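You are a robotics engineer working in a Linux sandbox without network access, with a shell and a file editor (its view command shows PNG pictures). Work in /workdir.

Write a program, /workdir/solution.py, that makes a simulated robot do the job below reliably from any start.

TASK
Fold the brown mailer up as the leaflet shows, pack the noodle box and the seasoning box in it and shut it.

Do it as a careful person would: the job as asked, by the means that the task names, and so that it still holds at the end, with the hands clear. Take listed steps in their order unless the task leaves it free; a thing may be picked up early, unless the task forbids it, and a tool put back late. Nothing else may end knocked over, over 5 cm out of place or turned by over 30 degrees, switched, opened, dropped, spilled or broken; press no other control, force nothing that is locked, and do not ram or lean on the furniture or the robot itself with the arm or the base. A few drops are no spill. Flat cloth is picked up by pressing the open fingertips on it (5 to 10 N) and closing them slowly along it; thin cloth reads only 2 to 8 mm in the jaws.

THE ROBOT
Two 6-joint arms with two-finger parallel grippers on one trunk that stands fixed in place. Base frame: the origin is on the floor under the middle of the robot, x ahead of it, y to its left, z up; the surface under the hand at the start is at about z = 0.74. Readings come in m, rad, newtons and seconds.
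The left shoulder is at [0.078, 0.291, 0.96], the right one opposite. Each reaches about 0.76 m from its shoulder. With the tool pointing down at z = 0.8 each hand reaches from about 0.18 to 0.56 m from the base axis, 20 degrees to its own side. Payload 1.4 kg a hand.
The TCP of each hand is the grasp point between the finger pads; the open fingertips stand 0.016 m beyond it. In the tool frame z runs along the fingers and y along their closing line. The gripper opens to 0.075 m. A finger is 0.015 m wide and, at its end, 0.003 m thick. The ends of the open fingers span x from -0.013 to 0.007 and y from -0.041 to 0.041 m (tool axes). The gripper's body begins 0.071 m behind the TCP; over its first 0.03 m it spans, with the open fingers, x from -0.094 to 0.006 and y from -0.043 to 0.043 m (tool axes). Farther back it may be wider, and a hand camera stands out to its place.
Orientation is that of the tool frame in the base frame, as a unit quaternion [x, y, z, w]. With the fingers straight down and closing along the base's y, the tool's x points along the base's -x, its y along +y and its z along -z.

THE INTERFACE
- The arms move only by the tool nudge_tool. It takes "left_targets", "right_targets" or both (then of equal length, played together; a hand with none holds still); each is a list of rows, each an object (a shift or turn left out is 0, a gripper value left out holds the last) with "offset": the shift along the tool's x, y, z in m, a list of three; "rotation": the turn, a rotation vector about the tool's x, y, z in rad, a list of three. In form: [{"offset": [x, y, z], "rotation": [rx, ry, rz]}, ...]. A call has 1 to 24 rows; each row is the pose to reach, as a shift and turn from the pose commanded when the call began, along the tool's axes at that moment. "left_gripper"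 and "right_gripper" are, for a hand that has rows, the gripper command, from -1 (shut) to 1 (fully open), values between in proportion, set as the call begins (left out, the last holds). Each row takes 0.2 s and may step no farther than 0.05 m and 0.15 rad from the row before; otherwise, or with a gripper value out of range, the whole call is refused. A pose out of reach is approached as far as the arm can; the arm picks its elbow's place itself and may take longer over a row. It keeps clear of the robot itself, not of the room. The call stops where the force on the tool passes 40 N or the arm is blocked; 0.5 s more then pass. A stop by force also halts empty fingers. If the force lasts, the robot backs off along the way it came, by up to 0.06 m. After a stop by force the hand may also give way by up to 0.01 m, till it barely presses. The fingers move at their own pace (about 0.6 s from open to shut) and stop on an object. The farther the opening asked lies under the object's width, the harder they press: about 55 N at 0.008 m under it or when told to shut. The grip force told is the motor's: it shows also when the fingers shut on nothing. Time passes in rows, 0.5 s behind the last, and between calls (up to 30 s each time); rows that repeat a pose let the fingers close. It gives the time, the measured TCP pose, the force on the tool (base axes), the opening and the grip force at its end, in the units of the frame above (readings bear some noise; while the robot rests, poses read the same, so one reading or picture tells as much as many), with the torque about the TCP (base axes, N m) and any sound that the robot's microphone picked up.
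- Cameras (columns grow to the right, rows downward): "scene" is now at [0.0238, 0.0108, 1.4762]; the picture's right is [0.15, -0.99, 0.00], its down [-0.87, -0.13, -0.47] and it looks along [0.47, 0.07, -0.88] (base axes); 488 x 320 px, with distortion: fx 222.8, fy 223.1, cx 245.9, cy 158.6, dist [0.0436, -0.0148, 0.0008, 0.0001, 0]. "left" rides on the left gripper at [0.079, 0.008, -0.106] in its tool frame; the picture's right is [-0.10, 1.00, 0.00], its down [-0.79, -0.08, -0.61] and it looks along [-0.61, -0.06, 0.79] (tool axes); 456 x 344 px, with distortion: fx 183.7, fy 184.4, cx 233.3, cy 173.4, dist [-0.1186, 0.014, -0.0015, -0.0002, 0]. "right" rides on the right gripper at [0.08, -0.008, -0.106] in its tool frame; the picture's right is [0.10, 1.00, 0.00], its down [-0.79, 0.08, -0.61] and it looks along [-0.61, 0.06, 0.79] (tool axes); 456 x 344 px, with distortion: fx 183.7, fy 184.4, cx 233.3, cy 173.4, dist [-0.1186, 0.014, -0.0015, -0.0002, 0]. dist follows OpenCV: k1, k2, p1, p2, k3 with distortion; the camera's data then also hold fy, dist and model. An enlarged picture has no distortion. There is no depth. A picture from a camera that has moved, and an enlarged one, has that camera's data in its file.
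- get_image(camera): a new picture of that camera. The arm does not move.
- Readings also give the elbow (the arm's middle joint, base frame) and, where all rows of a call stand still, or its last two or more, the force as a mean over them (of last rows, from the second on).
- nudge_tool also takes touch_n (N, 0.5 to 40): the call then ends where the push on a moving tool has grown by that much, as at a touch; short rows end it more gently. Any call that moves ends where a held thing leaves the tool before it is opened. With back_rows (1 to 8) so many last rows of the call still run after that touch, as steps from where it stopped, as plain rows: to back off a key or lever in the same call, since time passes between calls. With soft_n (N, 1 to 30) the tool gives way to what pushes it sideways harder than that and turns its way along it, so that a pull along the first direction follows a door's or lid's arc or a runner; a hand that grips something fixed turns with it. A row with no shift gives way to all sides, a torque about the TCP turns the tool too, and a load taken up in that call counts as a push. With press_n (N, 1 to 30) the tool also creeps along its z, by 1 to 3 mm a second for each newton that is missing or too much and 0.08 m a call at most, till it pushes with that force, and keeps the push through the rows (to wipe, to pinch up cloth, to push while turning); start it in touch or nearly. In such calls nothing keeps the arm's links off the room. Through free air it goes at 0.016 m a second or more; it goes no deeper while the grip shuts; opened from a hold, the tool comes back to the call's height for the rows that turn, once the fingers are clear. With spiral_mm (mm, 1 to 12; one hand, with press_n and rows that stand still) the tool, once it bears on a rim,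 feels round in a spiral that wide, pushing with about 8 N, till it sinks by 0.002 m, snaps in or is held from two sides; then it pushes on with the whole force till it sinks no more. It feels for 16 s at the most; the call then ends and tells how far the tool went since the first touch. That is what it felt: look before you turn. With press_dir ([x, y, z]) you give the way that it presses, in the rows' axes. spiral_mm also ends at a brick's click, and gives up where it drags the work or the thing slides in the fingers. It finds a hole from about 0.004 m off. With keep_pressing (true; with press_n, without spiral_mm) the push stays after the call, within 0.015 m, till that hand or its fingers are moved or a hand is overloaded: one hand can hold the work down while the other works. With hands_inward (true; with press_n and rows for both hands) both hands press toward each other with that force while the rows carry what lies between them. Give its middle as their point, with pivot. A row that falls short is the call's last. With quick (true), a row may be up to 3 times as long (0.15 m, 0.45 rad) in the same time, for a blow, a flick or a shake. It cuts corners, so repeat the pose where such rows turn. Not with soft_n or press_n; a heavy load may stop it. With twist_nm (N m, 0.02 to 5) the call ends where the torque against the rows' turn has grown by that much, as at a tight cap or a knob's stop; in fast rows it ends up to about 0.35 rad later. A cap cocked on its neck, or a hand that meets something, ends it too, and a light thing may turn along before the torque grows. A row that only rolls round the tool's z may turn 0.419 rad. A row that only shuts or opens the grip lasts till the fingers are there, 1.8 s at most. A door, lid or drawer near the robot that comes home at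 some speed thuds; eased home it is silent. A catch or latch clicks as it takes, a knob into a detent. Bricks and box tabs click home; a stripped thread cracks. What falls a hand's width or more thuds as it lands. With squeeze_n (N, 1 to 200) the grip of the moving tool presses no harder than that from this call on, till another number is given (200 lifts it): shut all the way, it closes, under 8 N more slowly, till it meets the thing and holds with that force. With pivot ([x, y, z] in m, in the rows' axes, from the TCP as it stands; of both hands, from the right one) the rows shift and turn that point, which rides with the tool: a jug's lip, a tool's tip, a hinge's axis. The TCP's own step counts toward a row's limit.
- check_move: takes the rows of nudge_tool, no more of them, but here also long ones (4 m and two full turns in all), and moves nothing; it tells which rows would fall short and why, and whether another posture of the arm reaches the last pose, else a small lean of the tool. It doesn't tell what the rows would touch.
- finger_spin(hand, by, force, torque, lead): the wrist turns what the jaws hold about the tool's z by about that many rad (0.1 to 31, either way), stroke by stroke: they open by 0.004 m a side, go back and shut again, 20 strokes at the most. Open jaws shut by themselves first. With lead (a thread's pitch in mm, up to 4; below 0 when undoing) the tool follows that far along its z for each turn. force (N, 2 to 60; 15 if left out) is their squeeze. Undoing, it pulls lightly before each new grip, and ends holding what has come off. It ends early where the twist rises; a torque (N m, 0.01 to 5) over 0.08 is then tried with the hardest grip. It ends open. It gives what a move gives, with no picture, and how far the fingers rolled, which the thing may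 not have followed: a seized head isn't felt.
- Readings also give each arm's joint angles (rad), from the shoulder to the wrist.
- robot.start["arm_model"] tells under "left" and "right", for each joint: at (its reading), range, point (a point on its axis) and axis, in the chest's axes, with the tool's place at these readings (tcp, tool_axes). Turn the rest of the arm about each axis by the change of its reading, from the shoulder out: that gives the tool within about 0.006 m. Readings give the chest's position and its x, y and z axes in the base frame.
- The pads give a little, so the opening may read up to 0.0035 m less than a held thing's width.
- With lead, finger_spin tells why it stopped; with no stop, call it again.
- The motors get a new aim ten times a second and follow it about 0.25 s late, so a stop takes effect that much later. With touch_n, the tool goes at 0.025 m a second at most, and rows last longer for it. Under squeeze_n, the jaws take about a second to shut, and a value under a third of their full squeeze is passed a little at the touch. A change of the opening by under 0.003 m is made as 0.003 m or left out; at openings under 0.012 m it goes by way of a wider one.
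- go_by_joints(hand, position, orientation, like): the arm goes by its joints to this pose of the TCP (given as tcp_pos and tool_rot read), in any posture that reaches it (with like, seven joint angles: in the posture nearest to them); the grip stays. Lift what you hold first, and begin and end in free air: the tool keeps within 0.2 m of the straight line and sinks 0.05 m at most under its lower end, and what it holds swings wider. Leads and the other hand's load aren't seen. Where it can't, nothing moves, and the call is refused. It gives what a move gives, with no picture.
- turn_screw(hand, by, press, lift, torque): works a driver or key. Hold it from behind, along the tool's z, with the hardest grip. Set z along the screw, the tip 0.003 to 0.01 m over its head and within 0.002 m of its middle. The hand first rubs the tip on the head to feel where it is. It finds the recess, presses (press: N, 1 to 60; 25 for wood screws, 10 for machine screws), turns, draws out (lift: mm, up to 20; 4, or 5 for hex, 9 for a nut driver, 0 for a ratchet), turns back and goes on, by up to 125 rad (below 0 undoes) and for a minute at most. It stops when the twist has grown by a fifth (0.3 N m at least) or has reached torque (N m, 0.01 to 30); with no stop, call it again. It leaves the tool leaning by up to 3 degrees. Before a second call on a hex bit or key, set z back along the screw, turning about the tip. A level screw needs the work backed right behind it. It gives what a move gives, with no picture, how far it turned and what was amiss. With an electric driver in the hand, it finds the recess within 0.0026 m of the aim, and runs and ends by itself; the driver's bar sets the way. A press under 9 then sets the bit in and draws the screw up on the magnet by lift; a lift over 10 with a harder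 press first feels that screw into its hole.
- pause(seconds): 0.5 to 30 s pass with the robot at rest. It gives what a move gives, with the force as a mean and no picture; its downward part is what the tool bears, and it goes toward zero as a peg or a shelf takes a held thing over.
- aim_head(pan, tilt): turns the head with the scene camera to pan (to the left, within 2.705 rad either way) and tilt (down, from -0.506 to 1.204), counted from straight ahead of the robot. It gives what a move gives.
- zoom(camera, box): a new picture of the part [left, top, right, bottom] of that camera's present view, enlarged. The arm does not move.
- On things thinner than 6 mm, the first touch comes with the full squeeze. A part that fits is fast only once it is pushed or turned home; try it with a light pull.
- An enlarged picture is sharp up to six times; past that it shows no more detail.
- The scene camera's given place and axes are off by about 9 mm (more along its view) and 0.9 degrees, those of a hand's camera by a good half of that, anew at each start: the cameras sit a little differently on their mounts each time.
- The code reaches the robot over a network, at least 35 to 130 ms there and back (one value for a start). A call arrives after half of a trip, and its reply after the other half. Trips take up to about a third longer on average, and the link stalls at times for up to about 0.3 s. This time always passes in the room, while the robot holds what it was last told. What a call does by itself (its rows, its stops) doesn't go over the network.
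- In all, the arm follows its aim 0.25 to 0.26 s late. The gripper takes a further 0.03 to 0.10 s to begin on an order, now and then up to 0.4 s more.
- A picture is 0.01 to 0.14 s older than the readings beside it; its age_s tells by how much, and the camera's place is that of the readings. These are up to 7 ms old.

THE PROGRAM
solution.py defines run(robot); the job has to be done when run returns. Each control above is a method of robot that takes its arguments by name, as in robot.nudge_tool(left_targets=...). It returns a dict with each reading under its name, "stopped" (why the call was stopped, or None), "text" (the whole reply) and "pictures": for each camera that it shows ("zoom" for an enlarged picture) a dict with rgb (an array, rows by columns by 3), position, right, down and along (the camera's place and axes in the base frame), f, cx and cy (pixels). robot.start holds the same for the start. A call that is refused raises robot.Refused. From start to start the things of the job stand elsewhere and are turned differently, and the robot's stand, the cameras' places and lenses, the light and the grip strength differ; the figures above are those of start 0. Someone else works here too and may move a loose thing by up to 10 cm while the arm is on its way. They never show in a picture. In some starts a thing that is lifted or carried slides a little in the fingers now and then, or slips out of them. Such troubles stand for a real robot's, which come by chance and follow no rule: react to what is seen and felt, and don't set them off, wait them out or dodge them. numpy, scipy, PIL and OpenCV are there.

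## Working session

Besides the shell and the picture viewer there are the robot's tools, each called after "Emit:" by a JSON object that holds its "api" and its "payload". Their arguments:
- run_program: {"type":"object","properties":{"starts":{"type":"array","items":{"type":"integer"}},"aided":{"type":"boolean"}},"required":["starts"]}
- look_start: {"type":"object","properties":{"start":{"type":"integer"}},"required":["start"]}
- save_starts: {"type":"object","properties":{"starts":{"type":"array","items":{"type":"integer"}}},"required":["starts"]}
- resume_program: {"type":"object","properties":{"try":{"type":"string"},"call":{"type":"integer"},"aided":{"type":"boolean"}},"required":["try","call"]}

Start 0 reads:
time_s: 0.0
left_tcp_pos: [0.2882, 0.1682, 1.023]
left_tool_rot: [0.004, 1.0, -0.004, 0.001]
left_contact_force: [-0.8, 0.0, -0.1]
left_moment: [0.0, -0.01, 0.0]
left_gripper_width: 0.075
left_gripper_force: 0.1
left_joint angles: [0.447, 0.122, 0.0, 1.524, 1.489, 1.564, 0.438]
left_elbow: [0.107, 0.2769, 1.2219]
right_tcp_pos: [0.314, -0.1177, 1.0013]
right_tool_rot: [-0.004, 1.0, 0.002, 0.004]
right_contact_force: [-0.8, -1.2, -0.2]
right_moment: [0.01, -0.01, -0.02]
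right_gripper_width: 0.075
right_gripper_force: 0.1
right_joint angles: [0.552, 0.297, 0.0, 1.398, 1.44, 1.573, 0.541]
right_elbow: [0.1429, -0.2489, 1.212]
chest position: [0.0001, -0.0, 0.96]
chest axes: [[1.0, -0.0002, 0.0], [0.0002, 1.0, 0.0], [0.0, 0.0, 1.0]]
head pan, tilt: [0.154, 1.079]
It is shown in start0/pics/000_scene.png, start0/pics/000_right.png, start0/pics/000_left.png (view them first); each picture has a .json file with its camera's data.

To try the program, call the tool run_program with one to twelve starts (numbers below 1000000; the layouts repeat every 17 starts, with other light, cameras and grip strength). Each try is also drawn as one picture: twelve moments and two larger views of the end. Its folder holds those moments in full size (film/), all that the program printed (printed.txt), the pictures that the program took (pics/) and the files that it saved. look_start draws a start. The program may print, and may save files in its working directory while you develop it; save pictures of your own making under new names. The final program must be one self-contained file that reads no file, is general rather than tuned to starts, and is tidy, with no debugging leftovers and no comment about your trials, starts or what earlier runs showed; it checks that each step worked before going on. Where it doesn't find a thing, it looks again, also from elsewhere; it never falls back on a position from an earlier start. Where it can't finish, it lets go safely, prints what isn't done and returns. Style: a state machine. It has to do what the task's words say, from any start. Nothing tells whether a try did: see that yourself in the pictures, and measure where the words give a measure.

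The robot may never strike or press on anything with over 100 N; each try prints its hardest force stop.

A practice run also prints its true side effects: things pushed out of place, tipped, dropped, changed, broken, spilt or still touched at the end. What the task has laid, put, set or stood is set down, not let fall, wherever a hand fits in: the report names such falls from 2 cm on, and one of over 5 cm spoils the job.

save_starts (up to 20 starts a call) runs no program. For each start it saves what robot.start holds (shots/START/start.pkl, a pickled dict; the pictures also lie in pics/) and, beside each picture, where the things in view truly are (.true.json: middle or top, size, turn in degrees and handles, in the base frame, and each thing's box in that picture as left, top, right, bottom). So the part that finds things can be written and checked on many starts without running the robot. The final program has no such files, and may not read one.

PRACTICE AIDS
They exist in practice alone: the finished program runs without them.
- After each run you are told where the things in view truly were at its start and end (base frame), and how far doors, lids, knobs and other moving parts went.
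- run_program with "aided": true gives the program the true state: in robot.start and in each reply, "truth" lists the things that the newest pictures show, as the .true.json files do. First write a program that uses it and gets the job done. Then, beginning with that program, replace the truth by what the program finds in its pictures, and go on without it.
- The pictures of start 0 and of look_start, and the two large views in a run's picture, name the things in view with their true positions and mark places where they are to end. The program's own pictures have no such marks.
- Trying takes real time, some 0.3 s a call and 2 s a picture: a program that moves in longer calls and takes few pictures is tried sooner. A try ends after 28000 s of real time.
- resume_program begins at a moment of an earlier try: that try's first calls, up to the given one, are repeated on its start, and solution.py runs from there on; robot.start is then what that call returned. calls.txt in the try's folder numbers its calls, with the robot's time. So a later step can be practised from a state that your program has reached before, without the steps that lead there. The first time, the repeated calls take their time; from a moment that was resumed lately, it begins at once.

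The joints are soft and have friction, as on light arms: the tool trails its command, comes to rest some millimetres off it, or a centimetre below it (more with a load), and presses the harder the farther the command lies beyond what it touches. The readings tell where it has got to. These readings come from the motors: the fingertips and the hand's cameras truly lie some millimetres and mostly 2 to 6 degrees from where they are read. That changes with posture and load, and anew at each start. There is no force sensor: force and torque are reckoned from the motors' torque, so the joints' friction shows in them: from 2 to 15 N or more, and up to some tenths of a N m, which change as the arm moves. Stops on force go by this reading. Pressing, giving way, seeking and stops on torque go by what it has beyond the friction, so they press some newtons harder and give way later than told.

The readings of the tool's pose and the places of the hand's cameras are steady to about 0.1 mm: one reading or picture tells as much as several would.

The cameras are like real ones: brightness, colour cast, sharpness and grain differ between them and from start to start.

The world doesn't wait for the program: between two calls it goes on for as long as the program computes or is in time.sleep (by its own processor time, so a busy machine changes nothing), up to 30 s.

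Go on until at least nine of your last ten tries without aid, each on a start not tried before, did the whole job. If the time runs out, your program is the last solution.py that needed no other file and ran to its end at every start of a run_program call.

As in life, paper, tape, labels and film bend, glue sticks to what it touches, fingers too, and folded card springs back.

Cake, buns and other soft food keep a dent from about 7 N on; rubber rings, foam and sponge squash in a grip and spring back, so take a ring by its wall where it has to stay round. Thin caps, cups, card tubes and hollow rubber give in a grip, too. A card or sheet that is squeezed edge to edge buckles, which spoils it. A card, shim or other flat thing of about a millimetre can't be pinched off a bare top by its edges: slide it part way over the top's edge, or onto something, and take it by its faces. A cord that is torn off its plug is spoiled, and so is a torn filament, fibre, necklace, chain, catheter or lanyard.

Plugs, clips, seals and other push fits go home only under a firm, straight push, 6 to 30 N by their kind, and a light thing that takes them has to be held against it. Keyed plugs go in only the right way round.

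```bash
cd /workdir; ls -laR . | head -50; cat start0/pics/*.json; nproc; free -g; python3 -c "import cv2, scipy, numpy; print(cv2.__version__, scipy.__version__, numpy.__version__)"; pip list 2>/dev/null
```

```text
.:
total 16
drwxr-xr-x  4 agent agent 4096 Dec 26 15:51 .
drwxr-xr-x 22 root  root  4096 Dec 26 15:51 ..
drwxr-xr-x  2 agent agent 4096 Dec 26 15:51 pics
drwxr-xr-x  3 agent agent 4096 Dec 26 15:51 start0

./pics:
total 8
drwxr-xr-x 2 agent agent 4096 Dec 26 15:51 .
drwxr-xr-x 4 agent agent 4096 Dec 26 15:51 ..

./start0:
total 12
drwxr-xr-x 3 agent agent 4096 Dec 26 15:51 .
drwxr-xr-x 4 agent agent 4096 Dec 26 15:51 ..
drwxr-xr-x 2 agent agent 4096 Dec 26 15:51 pics

./start0/pics:
total 752
drwxr-xr-x 2 agent agent   4096 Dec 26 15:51 .
drwxr-xr-x 3 agent agent   4096 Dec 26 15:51 ..
-rw-r--r-- 1 agent agent    275 Jan  1  1970 000_left.json
-rw-r--r-- 1 agent agent 209530 Jan  1  1970 000_left.png
-rw-r--r-- 1 agent agent    275 Jan  1  1970 000_right.json
-rw-r--r-- 1 agent agent 259089 Jan  1  1970 000_right.png
-rw-r--r-- 1 agent agent    275 Jan  1  1970 000_scene.json
-rw-r--r-- 1 agent agent 271745 Jan  1  1970 000_scene.png
{"position": [0.2096, 0.1772, 1.1287], "right": [0.1052, 0.9944, -0.009], "down": [0.7863, -0.0776, 0.613], "along": [0.6089, -0.0716, -0.79], "f": 183.7, "cx": 233.3, "cy": 173.4, "fy": 184.4, "dist": [-0.1186, 0.014, -0.0015, -0.0002, 0], "model": "radial", "age_s": 0.017}{"position": [0.2335, -0.1267, 1.1075], "right": [-0.108, 0.9942, 0.0029], "down": [0.7827, 0.0832, 0.6169], "along": [0.613, 0.0689, -0.787], "f": 183.7, "cx": 233.3, "cy": 173.4, "fy": 184.4, "dist": [-0.1186, 0.014, -0.0015, -0.0002, 0], "model": "radial", "age_s": 0.019}{"position": [0.0238, 0.0108, 1.4762], "right": [0.1525, -0.9883, 0.0], "down": [-0.8712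, -0.1345, -0.4721], "along": [0.4666, 0.072, -0.8816], "f": 222.8, "cx": 245.9, "cy": 158.6, "fy": 223.1, "dist": [0.0436, -0.0148, 0.0008, 0.0001, 0], "model": "radial", "age_s": 0.023}2
               total        used        free      shared  buff/cache   available
Mem:               3           0           3           0           0           3
Swap:              0           0           0
4.12.0 1.16.1 2.3.5
```

View /workdir/start0/pics/000_scene.png

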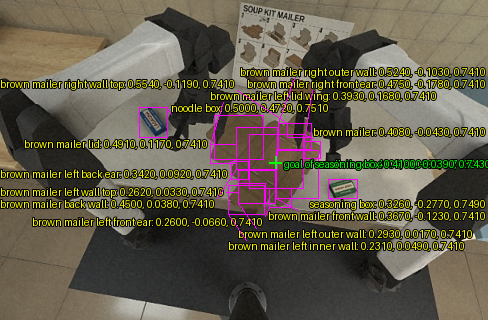

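View /workdir/start0/pics/000_left.png

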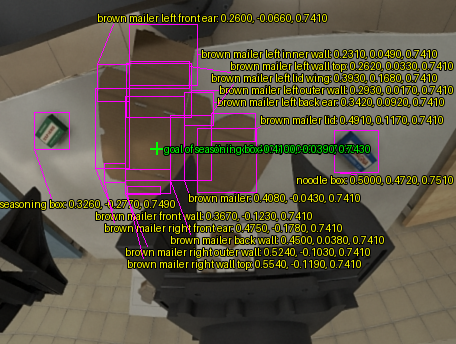

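View /workdir/start0/pics/000_right.png

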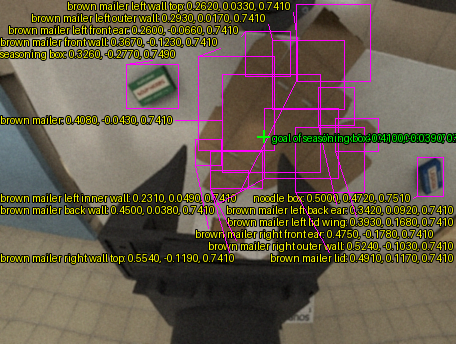

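Emit:
{"api": "save_starts", "payload": {"starts": [0,1,2,3,4,5,6,7,8,9,10,11,12,13,14,15,16]}}

```text
shots/0: start.pkl, pics/000_scene.true.json, pics/000_right.true.json, pics/000_left.true.json
shots/1: start.pkl, pics/000_scene.true.json, pics/000_right.true.json, pics/000_left.true.json
shots/2: start.pkl, pics/000_scene.true.json, pics/000_right.true.json, pics/000_left.true.json
shots/3: start.pkl, pics/000_scene.true.json, pics/000_right.true.json, pics/000_left.true.json
shots/4: start.pkl, pics/000_scene.true.json, pics/000_right.true.json, pics/000_left.true.json
shots/5: start.pkl, pics/000_scene.true.json, pics/000_right.true.json, pics/000_left.true.json
shots/6: start.pkl, pics/000_scene.true.json, pics/000_right.true.json, pics/000_left.true.json
shots/7: start.pkl, pics/000_scene.true.json, pics/000_right.true.json, pics/000_left.true.json
shots/8: start.pkl, pics/000_scene.true.json, pics/000_right.true.json, pics/000_left.true.json
shots/9: start.pkl, pics/000_scene.true.json, pics/000_right.true.json, pics/000_left.true.json
shots/10: start.pkl, pics/000_scene.true.json, pics/000_right.true.json, pics/000_left.true.json
shots/11: start.pkl, pics/000_scene.true.json, pics/000_right.true.json, pics/000_left.true.json
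shots/12: start.pkl, pics/000_scene.true.json, pics/000_right.true.json, pics/000_left.true.json
shots/13: start.pkl, pics/000_scene.true.json, pics/000_right.true.json, pics/000_left.true.json
shots/14: start.pkl, pics/000_scene.true.json, pics/000_right.true.json, pics/000_left.true.json
shots/15: start.pkl, pics/000_scene.true.json, pics/000_right.true.json, pics/000_left.true.json
shots/16: start.pkl, pics/000_scene.true.json, pics/000_right.true.json, pics/000_left.true.json
```

```bash
cd /workdir; ls -R shots | head -30; ls pics | head; cat shots/0/pics/*scene*.true.json 2>/dev/null || find . -name "*.true.json" | head
```

```text
shots:
0
1
10
11
12
13
14
15
16
2
3
4
5
6
7
8
9

shots/0:
pics
start.pkl

shots/0/pics:
000_left.json
000_left.png
000_left.true.json
000_right.json
000_right.png
000_right.true.json
{"time_s": 0.0, "things": [{"name": "brown mailer", "centre": [0.408, -0.043, 0.741], "size": [0.196, 0.118, 0.003], "yaw": -27.0, "tilt": 0, "foot_top_z": [0.74, 0.743], "box": [249, 134, 303, 188]}, {"name": "noodle box", "centre": [0.5, 0.472, 0.751], "size": [0.13, 0.054, 0.022], "yaw": 47.0, "tilt": 0, "foot_top_z": [0.74, 0.762], "box": [139, 107, 167, 137]}, {"name": "brown mailer inside", "top": [0.41, -0.039, 0.743], "size": [0.152, 0.091], "yaw": -27.0}, {"name": "seasoning box", "centre": [0.326, -0.277, 0.749], "size": [0.08, 0.048, 0.018], "yaw": 115.0, "tilt": 0, "foot_top_z": [0.74, 0.758], "box": [328, 179, 357, 198]}, {"name": "brown mailer front wall", "centre": [0.367, -0.123, 0.741], "moves": "turns", "axis": [-0.89, 0.46, 0.0], "pivot": [0.381, -0.095, 0.741], "now": 0.0, "shut_open": [90.0, 0.0], "box": [276, 150, 318, 198]}, {"name": "brown mailer left front ear", "centre": [0.26, -0.066, 0.741], "handles": [[0.243, -0.053, 0.741]],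 "moves": "turns", "axis": [0.46, 0.89, 0.0], "pivot": [0.282, -0.08, 0.741], "now": -0.0, "shut_open": [90.0, 0.0], "box": [269, 188, 291, 207]}, {"name": "brown mailer left outer wall", "centre": [0.293, 0.017, 0.741], "moves": "turns", "axis": [0.46, 0.89, 0.0], "pivot": [0.321, 0.003, 0.741], "now": -0.0, "shut_open": [90.0, 0.0], "box": [238, 170, 275, 203]}, {"name": "brown mailer left back ear", "centre": [0.342, 0.092, 0.741], "handles": [[0.322, 0.098, 0.741]], "moves": "turns", "axis": [0.46, 0.89, 0.0], "pivot": [0.366, 0.082, 0.741], "now": 0.0, "shut_open": [90.0, 0.0], "box": [231, 161, 248, 179]}, {"name": "brown mailer left lid wing", "centre": [0.393, 0.168, 0.741], "handles": [[0.379, 0.189, 0.741]], "moves": "turns", "axis": [0.46, 0.89, 0.0], "pivot": [0.413, 0.155, 0.741], "now": 0.0, "shut_open": [90.0, 0.0], "box": [210, 144, 236, 163]}, {"name": "brown mailer left wall top", "centre": [0.262, 0.033, 0.741], "moves": "turns", "axis": [0.46, 0.89, 0.0], "pivot": [0.265, 0.032, 0.741], "now": -0.0, "shut_open": [90.0, 0.0], "box": [238, 183, 265, 203]}, {"name": "brown mailer left inner wall", "centre": [0.231, 0.049, 0.741], "handles": [[0.211, 0.06, 0.741]], "moves": "turns", "axis": [0.46, 0.89, 0.0], "pivot": [0.259, 0.035, 0.741], "now": -0.0, "shut_open": [90.0, 0.0], "box": [228, 185, 264, 214]}, {"name": "brown mailer right front ear", "centre": [0.475, -0.178, 0.741], "handles": [[0.495, -0.184, 0.741]], "moves": "turns", "axis": [-0.46, -0.89, 0.0], "pivot": [0.45, -0.167, 0.741], "now": -0.0, "shut_open": [90.0, 0.0], "box": [304, 141, 320, 158]}, {"name": "brown mailer back wall", "centre": [0.45, 0.038, 0.741], "moves": "turns", "axis": [0.89, -0.46, 0.0], "pivot": [0.435, 0.01, 0.741], "now": -0.0, "shut_open": [90.0, 0.0], "box": [236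, 127, 277, 169]}, {"name": "brown mailer right outer wall", "centre": [0.524, -0.103, 0.741], "moves": "turns", "axis": [-0.46, -0.89, 0.0], "pivot": [0.495, -0.088, 0.741], "now": -0.0, "shut_open": [90.0, 0.0], "box": [278, 123, 311, 149]}, {"name": "brown mailer lid", "centre": [0.491, 0.117, 0.741], "moves": "turns", "axis": [0.89, -0.46, 0.0], "pivot": [0.464, 0.066, 0.741], "now": -0.0, "shut_open": [90.0, 0.0], "box": [214, 115, 263, 159]}, {"name": "brown mailer right wall top", "centre": [0.554, -0.119, 0.741], "moves": "turns", "axis": [-0.46, -0.89, 0.0], "pivot": [0.551, -0.117, 0.741], "now": 0.0, "shut_open": [90.0, 0.0], "box": [287, 123, 311, 137]}]}
```

```bash
cd /workdir; cat > /tmp/a.py <<'E'
import json,pickle,glob,numpy as np
np.set_printoptions(precision=4,suppress=True,linewidth=200)
s=pickle.load(open('shots/0/start.pkl','rb'))
for k,v in s.items():
    if k=='pictures':
        for c,p in v.items(): print(c,{a:(b.shape if a=='rgb' else b) for a,b in p.items()})
    else: print(k,v)
for i in range(17):
    T={}
    for f in glob.glob(f'shots/{i}/pics/*.true.json'):
        for t in json.load(open(f))['things']: T[t['name']]=t
    print(i,[(n,T[n].get('centre',T[n].get('top')),T[n].get('size'),T[n].get('yaw')) for n in T if 'moves' not in T[n]])
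    if i==0:
        for n in T: print(T[n])
E
python3 /tmp/a.py
```

```text
stopped None
text time_s: 0.0
left_tcp_pos: [0.2882, 0.1682, 1.023]
left_tool_rot: [0.004, 1.0, -0.004, 0.001]
left_contact_force: [-0.8, 0.0, -0.1]
left_moment: [0.0, -0.01, 0.0]
left_gripper_width: 0.075
left_gripper_force: 0.1
left_joint angles: [0.447, 0.122, 0.0, 1.524, 1.489, 1.564, 0.438]
left_elbow: [0.107, 0.2769, 1.2219]
right_tcp_pos: [0.314, -0.1177, 1.0013]
right_tool_rot: [-0.004, 1.0, 0.002, 0.004]
right_contact_force: [-0.8, -1.2, -0.2]
right_moment: [0.01, -0.01, -0.02]
right_gripper_width: 0.075
right_gripper_force: 0.1
right_joint angles: [0.552, 0.297, 0.0, 1.398, 1.44, 1.573, 0.541]
right_elbow: [0.1429, -0.2489, 1.212]
chest position: [0.0001, -0.0, 0.96]
chest axes: [[1.0, -0.0002, 0.0], [0.0002, 1.0, 0.0], [0.0, 0.0, 1.0]]
head pan, tilt: [0.154, 1.079]
time_s 0.0
left_tcp_pos [0.2882, 0.1682, 1.023]
left_tool_rot [0.004, 1.0, -0.004, 0.001]
left_contact_force [-0.8, 0.0, -0.1]
left_moment [0.0, -0.01, 0.0]
left_gripper_width 0.075
left_gripper_force 0.1
left_joint angles [0.447, 0.122, 0.0, 1.524, 1.489, 1.564, 0.438]
left_elbow [0.107, 0.2769, 1.2219]
right_tcp_pos [0.314, -0.1177, 1.0013]
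right_tool_rot [-0.004, 1.0, 0.002, 0.004]
right_contact_force [-0.8, -1.2, -0.2]
right_moment [0.01, -0.01, -0.02]
right_gripper_width 0.075
right_gripper_force 0.1
right_joint angles [0.552, 0.297, 0.0, 1.398, 1.44, 1.573, 0.541]
right_elbow [0.1429, -0.2489, 1.212]
chest position [0.0001, -0.0, 0.96]
chest axes [[1.0, -0.0002, 0.0], [0.0002, 1.0, 0.0], [0.0, 0.0, 1.0]]
head pan, tilt [0.154, 1.079]
scene {'position': array([0.0238, 0.0108, 1.4762]), 'right': array([ 0.1525, -0.9883,  0.    ]), 'down': array([-0.8712, -0.1345, -0.4721]), 'along': array([ 0.4666,  0.072 , -0.8816]), 'f': 222.8, 'cx': 245.9, 'cy': 158.6, 'fy': 223.1, 'dist': array([ 0.0436, -0.0148,  0.0008,  0.0001,  0.    ]), 'model': 'radial', 'age_s': 0.023, 'rgb': (320, 488, 3)}
right {'position': array([ 0.2335, -0.1267,  1.1075]), 'right': array([-0.108 ,  0.9942,  0.0029]), 'down': array([0.7827, 0.0832, 0.6169]), 'along': array([ 0.613 ,  0.0689, -0.787 ]), 'f': 183.7, 'cx': 233.3, 'cy': 173.4, 'fy': 184.4, 'dist': array([-0.1186,  0.014 , -0.0015, -0.0002,  0.    ]), 'model': 'radial', 'age_s': 0.019, 'rgb': (344, 456, 3)}
left {'position': array([0.2096, 0.1772, 1.1287]), 'right': array([ 0.1052,  0.9944, -0.009 ]), 'down': array([ 0.7863, -0.0776,  0.613 ]), 'along': array([ 0.6089, -0.0716, -0.79  ]), 'f': 183.7, 'cx': 233.3, 'cy': 173.4, 'fy': 184.4, 'dist': array([-0.1186,  0.014 , -0.0015, -0.0002,  0.    ]), 'model': 'radial', 'age_s': 0.017, 'rgb': (344, 456, 3)}
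arm_model {'left': {'at': [0.44733, 0.12252, 0.0, 1.52437, 1.48911, 1.56329, 0.4386], 'range': [[-2.58309, 3.01942], [-1.53589, 2.05949], [0.0, 0.0], [0.03491, 3.05433], [-1.53589, 1.53589], [0.03491, 3.10669], [-2.05949, 2.05949]], 'point': [[0.06, 0.3, -0.0409], [0.078, 0.2913, 0.0], [0.078, 0.2913, 0.0], [0.1071, 0.2774, 0.262], [0.3315, 0.1697, 0.3032], [0.3675, 0.1525, 0.2295], [0.3319, 0.1692, 0.1939]], 'axis': [[0.0, 0.0, -1.0], [0.4325, 0.9016, 0.0], [0.0, 0.0, 0.0], [0.4325, 0.9016, 0.0], [0.4325, 0.9016, 0.0], [0.9016, -0.4325, 0.0057], [-0.0019, 0.0093, 1.0]], 'slides': [False, False, False, False, False, False, False], 'tcp': [0.2882, 0.1684, 0.0629], 'tool_axes': [[-1.0, 0.0087, -0.0019], [0.0087, 0.9999, -0.0093], [0.0019, -0.0093, -1.0]]}, 'right': {'at': [0.551, 0.29618, 0.0, 1.39783, 1.43955, 1.57184, 0.54123], 'range': [[-2.58309, 3.01942], [-1.53589, 2.05949], [0.0, 0.0], [0.03491, 3.05433], [-1.53589, 1.53589], [0.03491, 3.10669], [-2.05949, 2.05949]], 'point': [[0.06, -0.3, -0.0409], [0.077, -0.2895, 0.0], [0.077, -0.2895, 0.0], [0.1427, -0.2492, 0.2525], [0.3562, -0.118, 0.2819], [0.3903, -0.0971, 0.2082], [0.3569, -0.1176, 0.1726]], 'axis': [[0.0, 0.0, 1.0], [-0.5235, 0.852, 0.0], [0.0, 0.0, 0.0], [-0.5235, 0.852, 0.0], [-0.5235, 0.852, 0.0], [-0.852, -0.5235, -0.0078], [0.0073, 0.0032, -1.0]], 'slides': [False, False, False, False, False, False, False], 'tcp': [0.3139, -0.1176, 0.0413], 'tool_axes': [[-0.9999, -0.0097, -0.0073], [-0.0097, 0.9999, 0.0031], [0.0073, 0.0032, -1.0]]}}
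0 [('brown mailer', [0.408, -0.043, 0.741], [0.196, 0.118, 0.003], -27.0), ('noodle box', [0.5, 0.472, 0.751], [0.13, 0.054, 0.022], 47.0), ('brown mailer inside', [0.41, -0.039, 0.743], [0.152, 0.091], -27.0), ('seasoning box', [0.326, -0.277, 0.749], [0.08, 0.048, 0.018], 115.0)]
{'name': 'brown mailer', 'centre': [0.408, -0.043, 0.741], 'size': [0.196, 0.118, 0.003], 'yaw': -27.0, 'tilt': 0, 'foot_top_z': [0.74, 0.743], 'box': [125, 96, 184, 180]}
{'name': 'noodle box', 'centre': [0.5, 0.472, 0.751], 'size': [0.13, 0.054, 0.022], 'yaw': 47.0, 'tilt': 0, 'foot_top_z': [0.74, 0.762], 'box': [334, 130, 378, 172]}
{'name': 'brown mailer inside', 'top': [0.41, -0.039, 0.743], 'size': [0.152, 0.091], 'yaw': -27.0}
{'name': 'seasoning box', 'centre': [0.326, -0.277, 0.749], 'size': [0.08, 0.048, 0.018], 'yaw': 115.0, 'tilt': 0, 'foot_top_z': [0.74, 0.758], 'box': [34, 112, 69, 149]}
{'name': 'brown mailer front wall', 'centre': [0.367, -0.123, 0.741], 'moves': 'turns', 'axis': [-0.89, 0.46, 0.0], 'pivot': [0.381, -0.095, 0.741], 'now': 0.0, 'shut_open': [90.0, 0.0], 'box': [95, 88, 129, 168]}
{'name': 'brown mailer left front ear', 'centre': [0.26, -0.066, 0.741], 'handles': [[0.243, -0.053, 0.741]], 'moves': 'turns', 'axis': [0.46, 0.89, 0.0], 'pivot': [0.282, -0.08, 0.741], 'now': -0.0, 'shut_open': [90.0, 0.0], 'box': [97, 64, 129, 101]}
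{'name': 'brown mailer left outer wall', 'centre': [0.293, 0.017, 0.741], 'moves': 'turns', 'axis': [0.46, 0.89, 0.0], 'pivot': [0.321, 0.003, 0.741], 'now': -0.0, 'shut_open': [90.0, 0.0], 'box': [126, 63, 191, 117]}
{'name': 'brown mailer left back ear', 'centre': [0.342, 0.092, 0.741], 'handles': [[0.322, 0.098, 0.741]], 'moves': 'turns', 'axis': [0.46, 0.89, 0.0], 'pivot': [0.366, 0.082, 0.741], 'now': 0.0, 'shut_open': [90.0, 0.0], 'box': [184, 92, 213, 125]}
{'name': 'brown mailer left lid wing', 'centre': [0.393, 0.168, 0.741], 'handles': [[0.379, 0.189, 0.741]], 'moves': 'turns', 'axis': [0.46, 0.89, 0.0], 'pivot': [0.413, 0.155, 0.741], 'now': 0.0, 'shut_open': [90.0, 0.0], 'box': [211, 113, 255, 141]}
{'name': 'brown mailer left wall top', 'centre': [0.262, 0.033, 0.741], 'moves': 'turns', 'axis': [0.46, 0.89, 0.0], 'pivot': [0.265, 0.032, 0.741], 'now': -0.0, 'shut_open': [90.0, 0.0], 'box': [129, 61, 189, 88]}
{'name': 'brown mailer left inner wall', 'centre': [0.231, 0.049, 0.741], 'handles': [[0.211, 0.06, 0.741]], 'moves': 'turns', 'axis': [0.46, 0.89, 0.0], 'pivot': [0.259, 0.035, 0.741], 'now': -0.0, 'shut_open': [90.0, 0.0], 'box': [129, 24, 197, 85]}
{'name': 'brown mailer right front ear', 'centre': [0.475, -0.178, 0.741], 'handles': [[0.495, -0.184, 0.741]], 'moves': 'turns', 'axis': [-0.46, -0.89, 0.0], 'pivot': [0.45, -0.167, 0.741], 'now': -0.0, 'shut_open': [90.0, 0.0], 'box': [104, 163, 125, 182]}
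{'name': 'brown mailer back wall', 'centre': [0.45, 0.038, 0.741], 'moves': 'turns', 'axis': [0.89, -0.46, 0.0], 'pivot': [0.435, 0.01, 0.741], 'now': -0.0, 'shut_open': [90.0, 0.0], 'box': [170, 115, 211, 180]}
{'name': 'brown mailer right outer wall', 'centre': [0.524, -0.103, 0.741], 'moves': 'turns', 'axis': [-0.46, -0.89, 0.0], 'pivot': [0.495, -0.088, 0.741], 'now': -0.0, 'shut_open': [90.0, 0.0], 'box': [125, 169, 170, 193]}
{'name': 'brown mailer lid', 'centre': [0.491, 0.117, 0.741], 'moves': 'turns', 'axis': [0.89, -0.46, 0.0], 'pivot': [0.464, 0.066, 0.741], 'now': -0.0, 'shut_open': [90.0, 0.0], 'box': [197, 128, 256, 192]}
{'name': 'brown mailer right wall top', 'centre': [0.554, -0.119, 0.741], 'moves': 'turns', 'axis': [-0.46, -0.89, 0.0], 'pivot': [0.551, -0.117, 0.741], 'now': 0.0, 'shut_open': [90.0, 0.0], 'box': [127, 186, 160, 194]}
1 [('brown mailer', [0.476, -0.102, 0.741], [0.196, 0.118, 0.003], -154.0), ('noodle box', [0.371, 0.34, 0.751], [0.13, 0.054, 0.022], 82.0), ('brown mailer inside', [0.478, -0.106, 0.743], [0.152, 0.091], -154.0), ('seasoning box', [0.447, -0.473, 0.749], [0.08, 0.048, 0.018], -58.0)]
2 [('brown mailer', [0.455, 0.065, 0.741], [0.196, 0.118, 0.003], -50.0), ('noodle box', [0.437, 0.374, 0.751], [0.13, 0.054, 0.022], -117.0), ('brown mailer inside', [0.458, 0.067, 0.743], [0.152, 0.091], -50.0), ('seasoning box', [0.37, -0.159, 0.749], [0.08, 0.048, 0.018], 110.0)]
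3 [('brown mailer', [0.329, -0.082, 0.741], [0.196, 0.118, 0.003], -34.0), ('noodle box', [0.351, 0.305, 0.751], [0.13, 0.054, 0.022], -41.0), ('brown mailer inside', [0.332, -0.079, 0.743], [0.152, 0.091], -34.0), ('seasoning box', [0.267, -0.331, 0.749], [0.08, 0.048, 0.018], -11.0)]
4 [('brown mailer', [0.534, 0.195, 0.741], [0.196, 0.118, 0.003], 151.0), ('noodle box', [0.497, 0.489, 0.751], [0.13, 0.054, 0.022], -53.0), ('brown mailer inside', [0.532, 0.192, 0.743], [0.152, 0.091], 151.0), ('seasoning box', [0.611, -0.274, 0.749], [0.08, 0.048, 0.018], -111.0)]
5 [('brown mailer', [0.448, 0.194, 0.741], [0.196, 0.118, 0.003], -31.0), ('noodle box', [0.287, 0.537, 0.751], [0.13, 0.054, 0.022], 59.0), ('brown mailer inside', [0.45, 0.197, 0.743], [0.152, 0.091], -31.0), ('seasoning box', [0.421, -0.107, 0.749], [0.08, 0.048, 0.018], -138.0)]
6 [('brown mailer', [0.458, 0.033, 0.741], [0.196, 0.118, 0.003], -34.0), ('noodle box', [0.338, 0.306, 0.751], [0.13, 0.054, 0.022], 43.0), ('brown mailer inside', [0.46, 0.037, 0.743], [0.152, 0.091], -34.0), ('seasoning box', [0.396, -0.371, 0.749], [0.08, 0.048, 0.018], 133.0)]
7 [('brown mailer', [0.431, 0.215, 0.741], [0.196, 0.118, 0.003], -57.0), ('noodle box', [0.519, 0.543, 0.751], [0.13, 0.054, 0.022], 24.0), ('brown mailer inside', [0.435, 0.218, 0.743], [0.152, 0.091], -57.0), ('seasoning box', [0.443, -0.121, 0.749], [0.08, 0.048, 0.018], -124.0)]
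8 [('brown mailer', [0.464, -0.025, 0.741], [0.196, 0.118, 0.003], 179.0), ('noodle box', [0.548, 0.339, 0.751], [0.13, 0.054, 0.022], -83.0), ('brown mailer inside', [0.464, -0.029, 0.743], [0.152, 0.091], 179.0), ('seasoning box', [0.694, -0.353, 0.749], [0.08, 0.048, 0.018], 65.0)]
9 [('brown mailer', [0.46, 0.088, 0.741], [0.196, 0.118, 0.003], -150.0), ('noodle box', [0.475, 0.331, 0.751], [0.13, 0.054, 0.022], -151.0), ('brown mailer inside', [0.462, 0.084, 0.743], [0.152, 0.091], -150.0), ('seasoning box', [0.428, -0.321, 0.749], [0.08, 0.048, 0.018], -12.0)]
10 [('brown mailer', [0.329, 0.057, 0.741], [0.196, 0.118, 0.003], -78.0), ('noodle box', [0.385, 0.446, 0.751], [0.13, 0.054, 0.022], 109.0), ('brown mailer inside', [0.333, 0.058, 0.743], [0.152, 0.091], -78.0), ('seasoning box', [0.288, -0.23, 0.749], [0.08, 0.048, 0.018], 1.0)]
11 [('brown mailer', [0.34, -0.002, 0.741], [0.196, 0.118, 0.003], -139.0), ('noodle box', [0.36, 0.34, 0.751], [0.13, 0.054, 0.022], 31.0), ('brown mailer inside', [0.342, -0.005, 0.743], [0.152, 0.091], -139.0), ('seasoning box', [0.369, -0.495, 0.749], [0.08, 0.048, 0.018], -111.0)]
12 [('brown mailer', [0.476, 0.233, 0.741], [0.196, 0.118, 0.003], -131.0), ('noodle box', [0.433, 0.597, 0.751], [0.13, 0.054, 0.022], 112.0), ('brown mailer inside', [0.479, 0.23, 0.743], [0.152, 0.091], -131.0), ('seasoning box', [0.683, -0.126, 0.749], [0.08, 0.048, 0.018], -28.0)]
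13 [('brown mailer', [0.423, -0.048, 0.741], [0.196, 0.118, 0.003], -27.0), ('noodle box', [0.401, 0.299, 0.751], [0.13, 0.054, 0.022], -46.0), ('brown mailer inside', [0.425, -0.044, 0.743], [0.152, 0.091], -27.0), ('seasoning box', [0.477, -0.292, 0.749], [0.08, 0.048, 0.018], 136.0)]
14 [('brown mailer', [0.418, 0.219, 0.741], [0.196, 0.118, 0.003], 57.0), ('noodle box', [0.36, 0.563, 0.751], [0.13, 0.054, 0.022], -179.0), ('brown mailer inside', [0.414, 0.221, 0.743], [0.152, 0.091], 57.0), ('seasoning box', [0.478, -0.186, 0.749], [0.08, 0.048, 0.018], -96.0)]
15 [('brown mailer', [0.419, 0.039, 0.741], [0.196, 0.118, 0.003], -131.0), ('noodle box', [0.43, 0.383, 0.751], [0.13, 0.054, 0.022], 126.0), ('brown mailer inside', [0.422, 0.036, 0.743], [0.152, 0.091], -131.0), ('seasoning box', [0.374, -0.356, 0.749], [0.08, 0.048, 0.018], 142.0)]
16 [('brown mailer', [0.438, -0.155, 0.741], [0.196, 0.118, 0.003], 30.0), ('noodle box', [0.441, 0.278, 0.751], [0.13, 0.054, 0.022], 29.0), ('brown mailer inside', [0.436, -0.152, 0.743], [0.152, 0.091], 30.0), ('seasoning box', [0.449, -0.402, 0.749], [0.08, 0.048, 0.018], -143.0)]
```

```bash
cd /workdir; cat > /tmp/b.py <<'E'
import pickle,numpy as np,cv2
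ims=[]
for i in range(17):
    s=pickle.load(open(f'shots/{i}/start.pkl','rb'))
    im=s['pictures']['scene']['rgb'][:,:,::-1].copy()
    cv2.putText(im,str(i),(5,20),0,0.7,(0,255,255),2)
    ims.append(im)
ims.append(ims[0]*0)
cv2.imwrite('/tmp/m1.png',np.vstack([np.hstack(ims[i:i+3]) for i in range(0,9,3)]))
cv2.imwrite('/tmp/m2.png',np.vstack([np.hstack(ims[i:i+3]) for i in range(9,18,3)]))
E
python3 /tmp/b.py
```

```text
(no output)
```

View /tmp/m1.png

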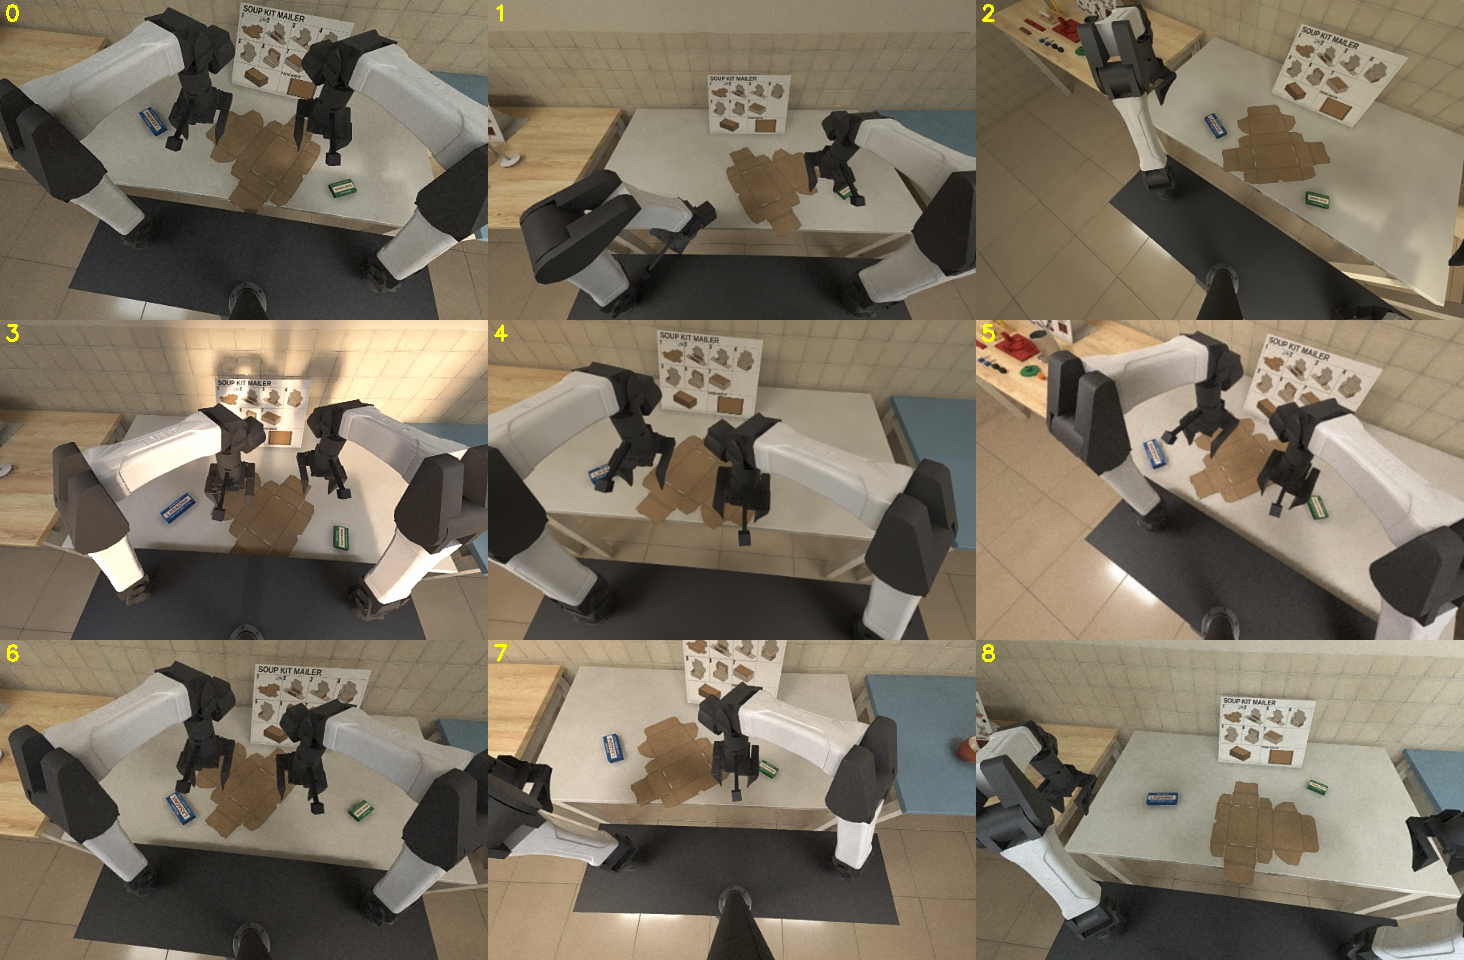

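View /tmp/m2.png

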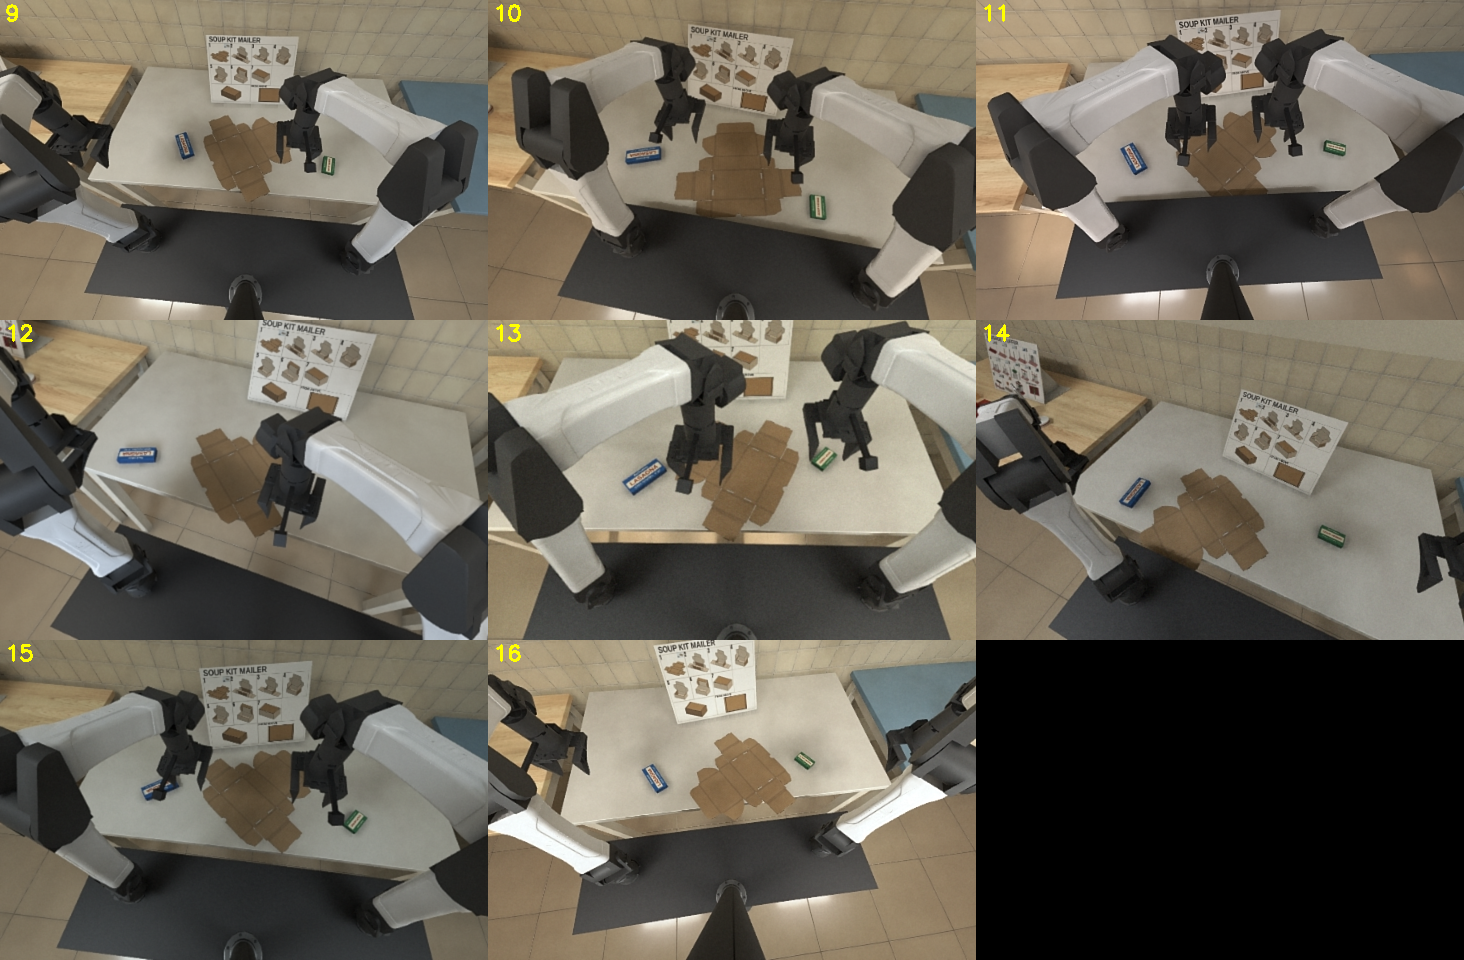

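```bash
cd /workdir; cat > solution.py <<'E'
import numpy as np, cv2, json
def run(robot):
    s=robot.start
    print(json.dumps(s.get('truth'),default=str))
    for i,b in enumerate([[240,50,345,130],[240,62,295,98],[285,62,340,98],[240,90,295,126],[285,90,340,126],[225,135,350,250]]):
        r=robot.zoom(camera='scene',box=b)
        p=r['pictures']['zoom']
        print(r['text'],{k:(v.shape if k=='rgb' else v) for k,v in p.items()})
E
```

```text
(no output)
```

Emit:
{"api": "run_program", "payload": {"starts": [8], "aided": true}}

```text
start 8: the program ran to its end; ended at 1 s after 6 calls; force stops 0; side effects: none; picture: runs/002_start8/film.png
truly, at the start (base frame, m): brown mailer middle [0.464, -0.025, 0.741], turned 179.0 degrees; noodle box middle [0.548, 0.339, 0.751], turned -83.0 degrees; brown mailer inside top [0.464, -0.029, 0.743], turned 179.0 degrees; seasoning box middle [0.694, -0.353, 0.749], turned 65.0 degrees; brown mailer tuck flap middle [0.458, -0.29, 0.741], turned to -0.0 degrees (shut 90.0, open 0.0); brown mailer right lid wing middle [0.35, -0.203, 0.741], turned to 0.0 degrees (shut 90.0, open 0.0); brown mailer lid middle [0.46, -0.204, 0.741], turned to -0.0 degrees (shut 90.0, open 0.0); brown mailer right back ear middle [0.341, -0.111, 0.741], turned to 0.0 degrees (shut 90.0, open 0.0)
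truly, at the end (base frame, m): brown mailer middle [0.464, -0.025, 0.741], turned 179.0 degrees; noodle box middle [0.548, 0.339, 0.751], turned -83.0 degrees; brown mailer inside top [0.464, -0.029, 0.743], turned 179.0 degrees; seasoning box middle [0.694, -0.353, 0.749], turned 65.0 degrees; brown mailer tuck flap middle [0.458, -0.29, 0.741], turned to -0.0 degrees (shut 90.0, open 0.0); brown mailer right lid wing middle [0.35, -0.203, 0.741], turned to 0.0 degrees (shut 90.0, open 0.0); brown mailer lid middle [0.46, -0.204, 0.741], turned to -0.0 degrees (shut 90.0, open 0.0); brown mailer right back ear middle [0.341, -0.111, 0.741], turned to 0.0 degrees (shut 90.0, open 0.0)
truly, parts that move: brown mailer tuck flap turns from 90 (shut) to 0 (open) degrees: -0 at the start, -0 to -0 on the way, -0 at the end; brown mailer right lid wing turns from 90 (shut) to 0 (open) degrees: 0 at the start, 0 to 0 on the way, 0 at the end; brown mailer lid turns from 90 (shut) to 0 (open) degrees: -0 at the start, -0 to -0 on the way, -0 at the end; brown mailer right back ear turns from 90 (shut) to 0 (open) degrees: 0 at the start, 0 to 0 on the way, 0 at the end
.262, 0.741], "now": -0.0, "shut_open": [90.0, 0.0]}, {"name": "brown mailer right lid wing", "centre": [0.35, -0.203, 0.741], "handles": [[0.327, -0.214, 0.741]], "moves": "turns", "axis": [0.02, 1.0, 0.0], "pivot": [0.373, -0.201, 0.741], "now": 0.0, "shut_open": [90.0, 0.0]}, {"name": "brown mailer lid", "centre": [0.46, -0.204, 0.741], "moves": "turns", "axis": [-1.0, 0.02, 0.0], "pivot": [0.461, -0.147, 0.741], "now": -0.0, "shut_open": [90.0, 0.0]}, {"name": "brown mailer right back ear", "centre": [0.341, -0.111, 0.741], "handles": [[0.32, -0.107, 0.741]], "moves": "turns", "axis": [0.02, 1.0, 0.0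], "pivot": [0.367, -0.114, 0.741], "now": 0.0, "shut_open": [90.0, 0.0]}]
4.06 times; it has an f, cx and cy of its own {'position': array([0.0355, 0.0074, 1.488 ]), 'right': array([ 0.0909, -0.9959,  0.    ]), 'down': array([-0.7951, -0.0726, -0.6021]), 'along': array([ 0.5996,  0.0547, -0.7984]), 'f': 845.5, 'cx': 56.7, 'cy': 436.0, 'age_s': 0.095, 'rgb': (321, 488, 3)}
8.91 times; it has an f, cx and cy of its own {'position': array([0.0355, 0.0074, 1.488 ]), 'right': array([ 0.0909, -0.9959,  0.    ]), 'down': array([-0.7951, -0.0726, -0.6021]), 'along': array([ 0.5996,  0.0547, -0.7984]), 'f': 1856.8, 'cx': 52.4, 'cy': 855.2, 'age_s': 0.105, 'rgb': (321, 488, 3)}
8.99 times; it has an f, cx and cy of its own {'position': array([0.0355, 0.0074, 1.488 ]), 'right': array([ 0.0909, -0.9959,  0.    ]), 'down': array([-0.7951, -0.0726, -0.6021]), 'along': array([ 0.5996,  0.0547, -0.7984]), 'f': 1873.1, 'cx': -348.6, 'cy': 859.5, 'age_s': 0.095, 'rgb': (321, 488, 3)}
8.90 times; it has an f, cx and cy of its own {'position': array([0.0355, 0.0074, 1.488 ]), 'right': array([ 0.0909, -0.9959,  0.    ]), 'down': array([-0.7951, -0.0726, -0.6021]), 'along': array([ 0.5996,  0.0547, -0.7984]), 'f': 1854.1, 'cx': 52.3, 'cy': 608.4, 'age_s': 0.115, 'rgb': (321, 488, 3)}
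8.96 times; it has an f, cx and cy of its own {'position': array([0.0355, 0.0074, 1.488 ]), 'right': array([ 0.0909, -0.9959,  0.    ]), 'down': array([-0.7951, -0.0726, -0.6021]), 'along': array([ 0.5996,  0.0547, -0.7984]), 'f': 1867.6, 'cx': -348.6, 'cy': 610.6, 'age_s': 0.093, 'rgb': (321, 488, 3)}
2.82 times; it has an f, cx and cy of its own {'position': array([0.0355, 0.0074, 1.488 ]), 'right': array([ 0.0909, -0.9959,  0.    ]), 'down': array([-0.7951, -0.0726, -0.6021]), 'along': array([ 0.5996,  0.0547, -0.7984]), 'f': 586.9, 'cx': 128.1, 'cy': 66.3, 'age_s': 0.103, 'rgb': (321, 488, 3)}
```

```bash
cd /workdir; ls -R runs/002_start8; cat runs/002_start8/calls.txt; cat > /tmp/c.py <<'E'
import cv2,glob,numpy as np
f=sorted(glob.glob('runs/002_start8/pics/*zoom*.png'))
ims=[cv2.resize(cv2.imread(x),None,fx=1.5,fy=1.5,interpolation=cv2.INTER_CUBIC) for x in f]
cv2.imwrite('/tmp/m1.png',np.vstack([np.hstack(ims[1:3]),np.hstack(ims[3:5]),np.hstack([ims[0],ims[5]])]))
E
python3 /tmp/c.py; head -c 9000 runs/002_start8/printed.txt
```

```text
runs/002_start8:
calls.txt
film
film.png
pics
printed.txt
solution.py

runs/002_start8/film:
00_0s.png
01_0s.png
02_0s.png
03_0s.png
04_0s.png
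05_0s.png
06_1s.png
07_1s.png
08_1s.png
09_1s.png
10_1s.png
11_1s.png

runs/002_start8/pics:
000_left.json
000_left.png
000_right.json
000_right.png
000_scene.json
000_scene.png
001_zoom.json
001_zoom.png
002_zoom.json
002_zoom.png
003_zoom.json
003_zoom.png
004_zoom.json
004_zoom.png
005_zoom.json
005_zoom.png
006_zoom.json
006_zoom.png
1 0.1 s zoom
2 0.2 s zoom
3 0.3 s zoom
4 0.4 s zoom
5 0.5 s zoom
6 0.6 s zoom
[{"name": "brown mailer", "centre": [0.464, -0.025, 0.741], "size": [0.196, 0.118, 0.003], "yaw": 179.0, "tilt": 0, "foot_top_z": [0.74, 0.743]}, {"name": "noodle box", "centre": [0.548, 0.339, 0.751], "size": [0.13, 0.054, 0.022], "yaw": -83.0, "tilt": 0, "foot_top_z": [0.74, 0.762]}, {"name": "brown mailer inside", "top": [0.464, -0.029, 0.743], "size": [0.152, 0.091], "yaw": 179.0}, {"name": "seasoning box", "centre": [0.694, -0.353, 0.749], "size": [0.08, 0.048, 0.018], "yaw": 65.0, "tilt": 0, "foot_top_z": [0.74, 0.758]}, {"name": "brown mailer tuck flap", "centre": [0.458, -0.29, 0.741], "handles": [[0.458, -0.31, 0.741]], "moves": "turns", "axis": [-1.0, 0.02, 0.0], "pivot": [0.459, -0.262, 0.741], "now": -0.0, "shut_open": [90.0, 0.0]}, {"name": "brown mailer right lid wing", "centre": [0.35, -0.203, 0.741], "handles": [[0.327, -0.214, 0.741]], "moves": "turns", "axis": [0.02, 1.0, 0.0], "pivot": [0.373, -0.201, 0.741], "now": 0.0, "shut_open": [90.0, 0.0]}, {"name": "brown mailer lid", "centre": [0.46, -0.204, 0.741], "moves": "turns", "axis": [-1.0, 0.02, 0.0], "pivot": [0.461, -0.147, 0.741], "now": -0.0, "shut_open": [90.0, 0.0]}, {"name": "brown mailer right back ear", "centre": [0.341, -0.111, 0.741], "handles": [[0.32, -0.107, 0.741]], "moves": "turns", "axis": [0.02, 1.0, 0.0], "pivot": [0.367, -0.114, 0.741], "now": 0.0, "shut_open": [90.0, 0.0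]}]
4.06 times; it has an f, cx and cy of its own {'position': array([0.0355, 0.0074, 1.488 ]), 'right': array([ 0.0909, -0.9959,  0.    ]), 'down': array([-0.7951, -0.0726, -0.6021]), 'along': array([ 0.5996,  0.0547, -0.7984]), 'f': 845.5, 'cx': 56.7, 'cy': 436.0, 'age_s': 0.095, 'rgb': (321, 488, 3)}
8.91 times; it has an f, cx and cy of its own {'position': array([0.0355, 0.0074, 1.488 ]), 'right': array([ 0.0909, -0.9959,  0.    ]), 'down': array([-0.7951, -0.0726, -0.6021]), 'along': array([ 0.5996,  0.0547, -0.7984]), 'f': 1856.8, 'cx': 52.4, 'cy': 855.2, 'age_s': 0.105, 'rgb': (321, 488, 3)}
8.99 times; it has an f, cx and cy of its own {'position': array([0.0355, 0.0074, 1.488 ]), 'right': array([ 0.0909, -0.9959,  0.    ]), 'down': array([-0.7951, -0.0726, -0.6021]), 'along': array([ 0.5996,  0.0547, -0.7984]), 'f': 1873.1, 'cx': -348.6, 'cy': 859.5, 'age_s': 0.095, 'rgb': (321, 488, 3)}
8.90 times; it has an f, cx and cy of its own {'position': array([0.0355, 0.0074, 1.488 ]), 'right': array([ 0.0909, -0.9959,  0.    ]), 'down': array([-0.7951, -0.0726, -0.6021]), 'along': array([ 0.5996,  0.0547, -0.7984]), 'f': 1854.1, 'cx': 52.3, 'cy': 608.4, 'age_s': 0.115, 'rgb': (321, 488, 3)}
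8.96 times; it has an f, cx and cy of its own {'position': array([0.0355, 0.0074, 1.488 ]), 'right': array([ 0.0909, -0.9959,  0.    ]), 'down': array([-0.7951, -0.0726, -0.6021]), 'along': array([ 0.5996,  0.0547, -0.7984]), 'f': 1867.6, 'cx': -348.6, 'cy': 610.6, 'age_s': 0.093, 'rgb': (321, 488, 3)}
2.82 times; it has an f, cx and cy of its own {'position': array([0.0355, 0.0074, 1.488 ]), 'right': array([ 0.0909, -0.9959,  0.    ]), 'down': array([-0.7951, -0.0726, -0.6021]), 'along': array([ 0.5996,  0.0547, -0.7984]), 'f': 586.9, 'cx': 128.1, 'cy': 66.3, 'age_s': 0.103, 'rgb': (321, 488, 3)}
```

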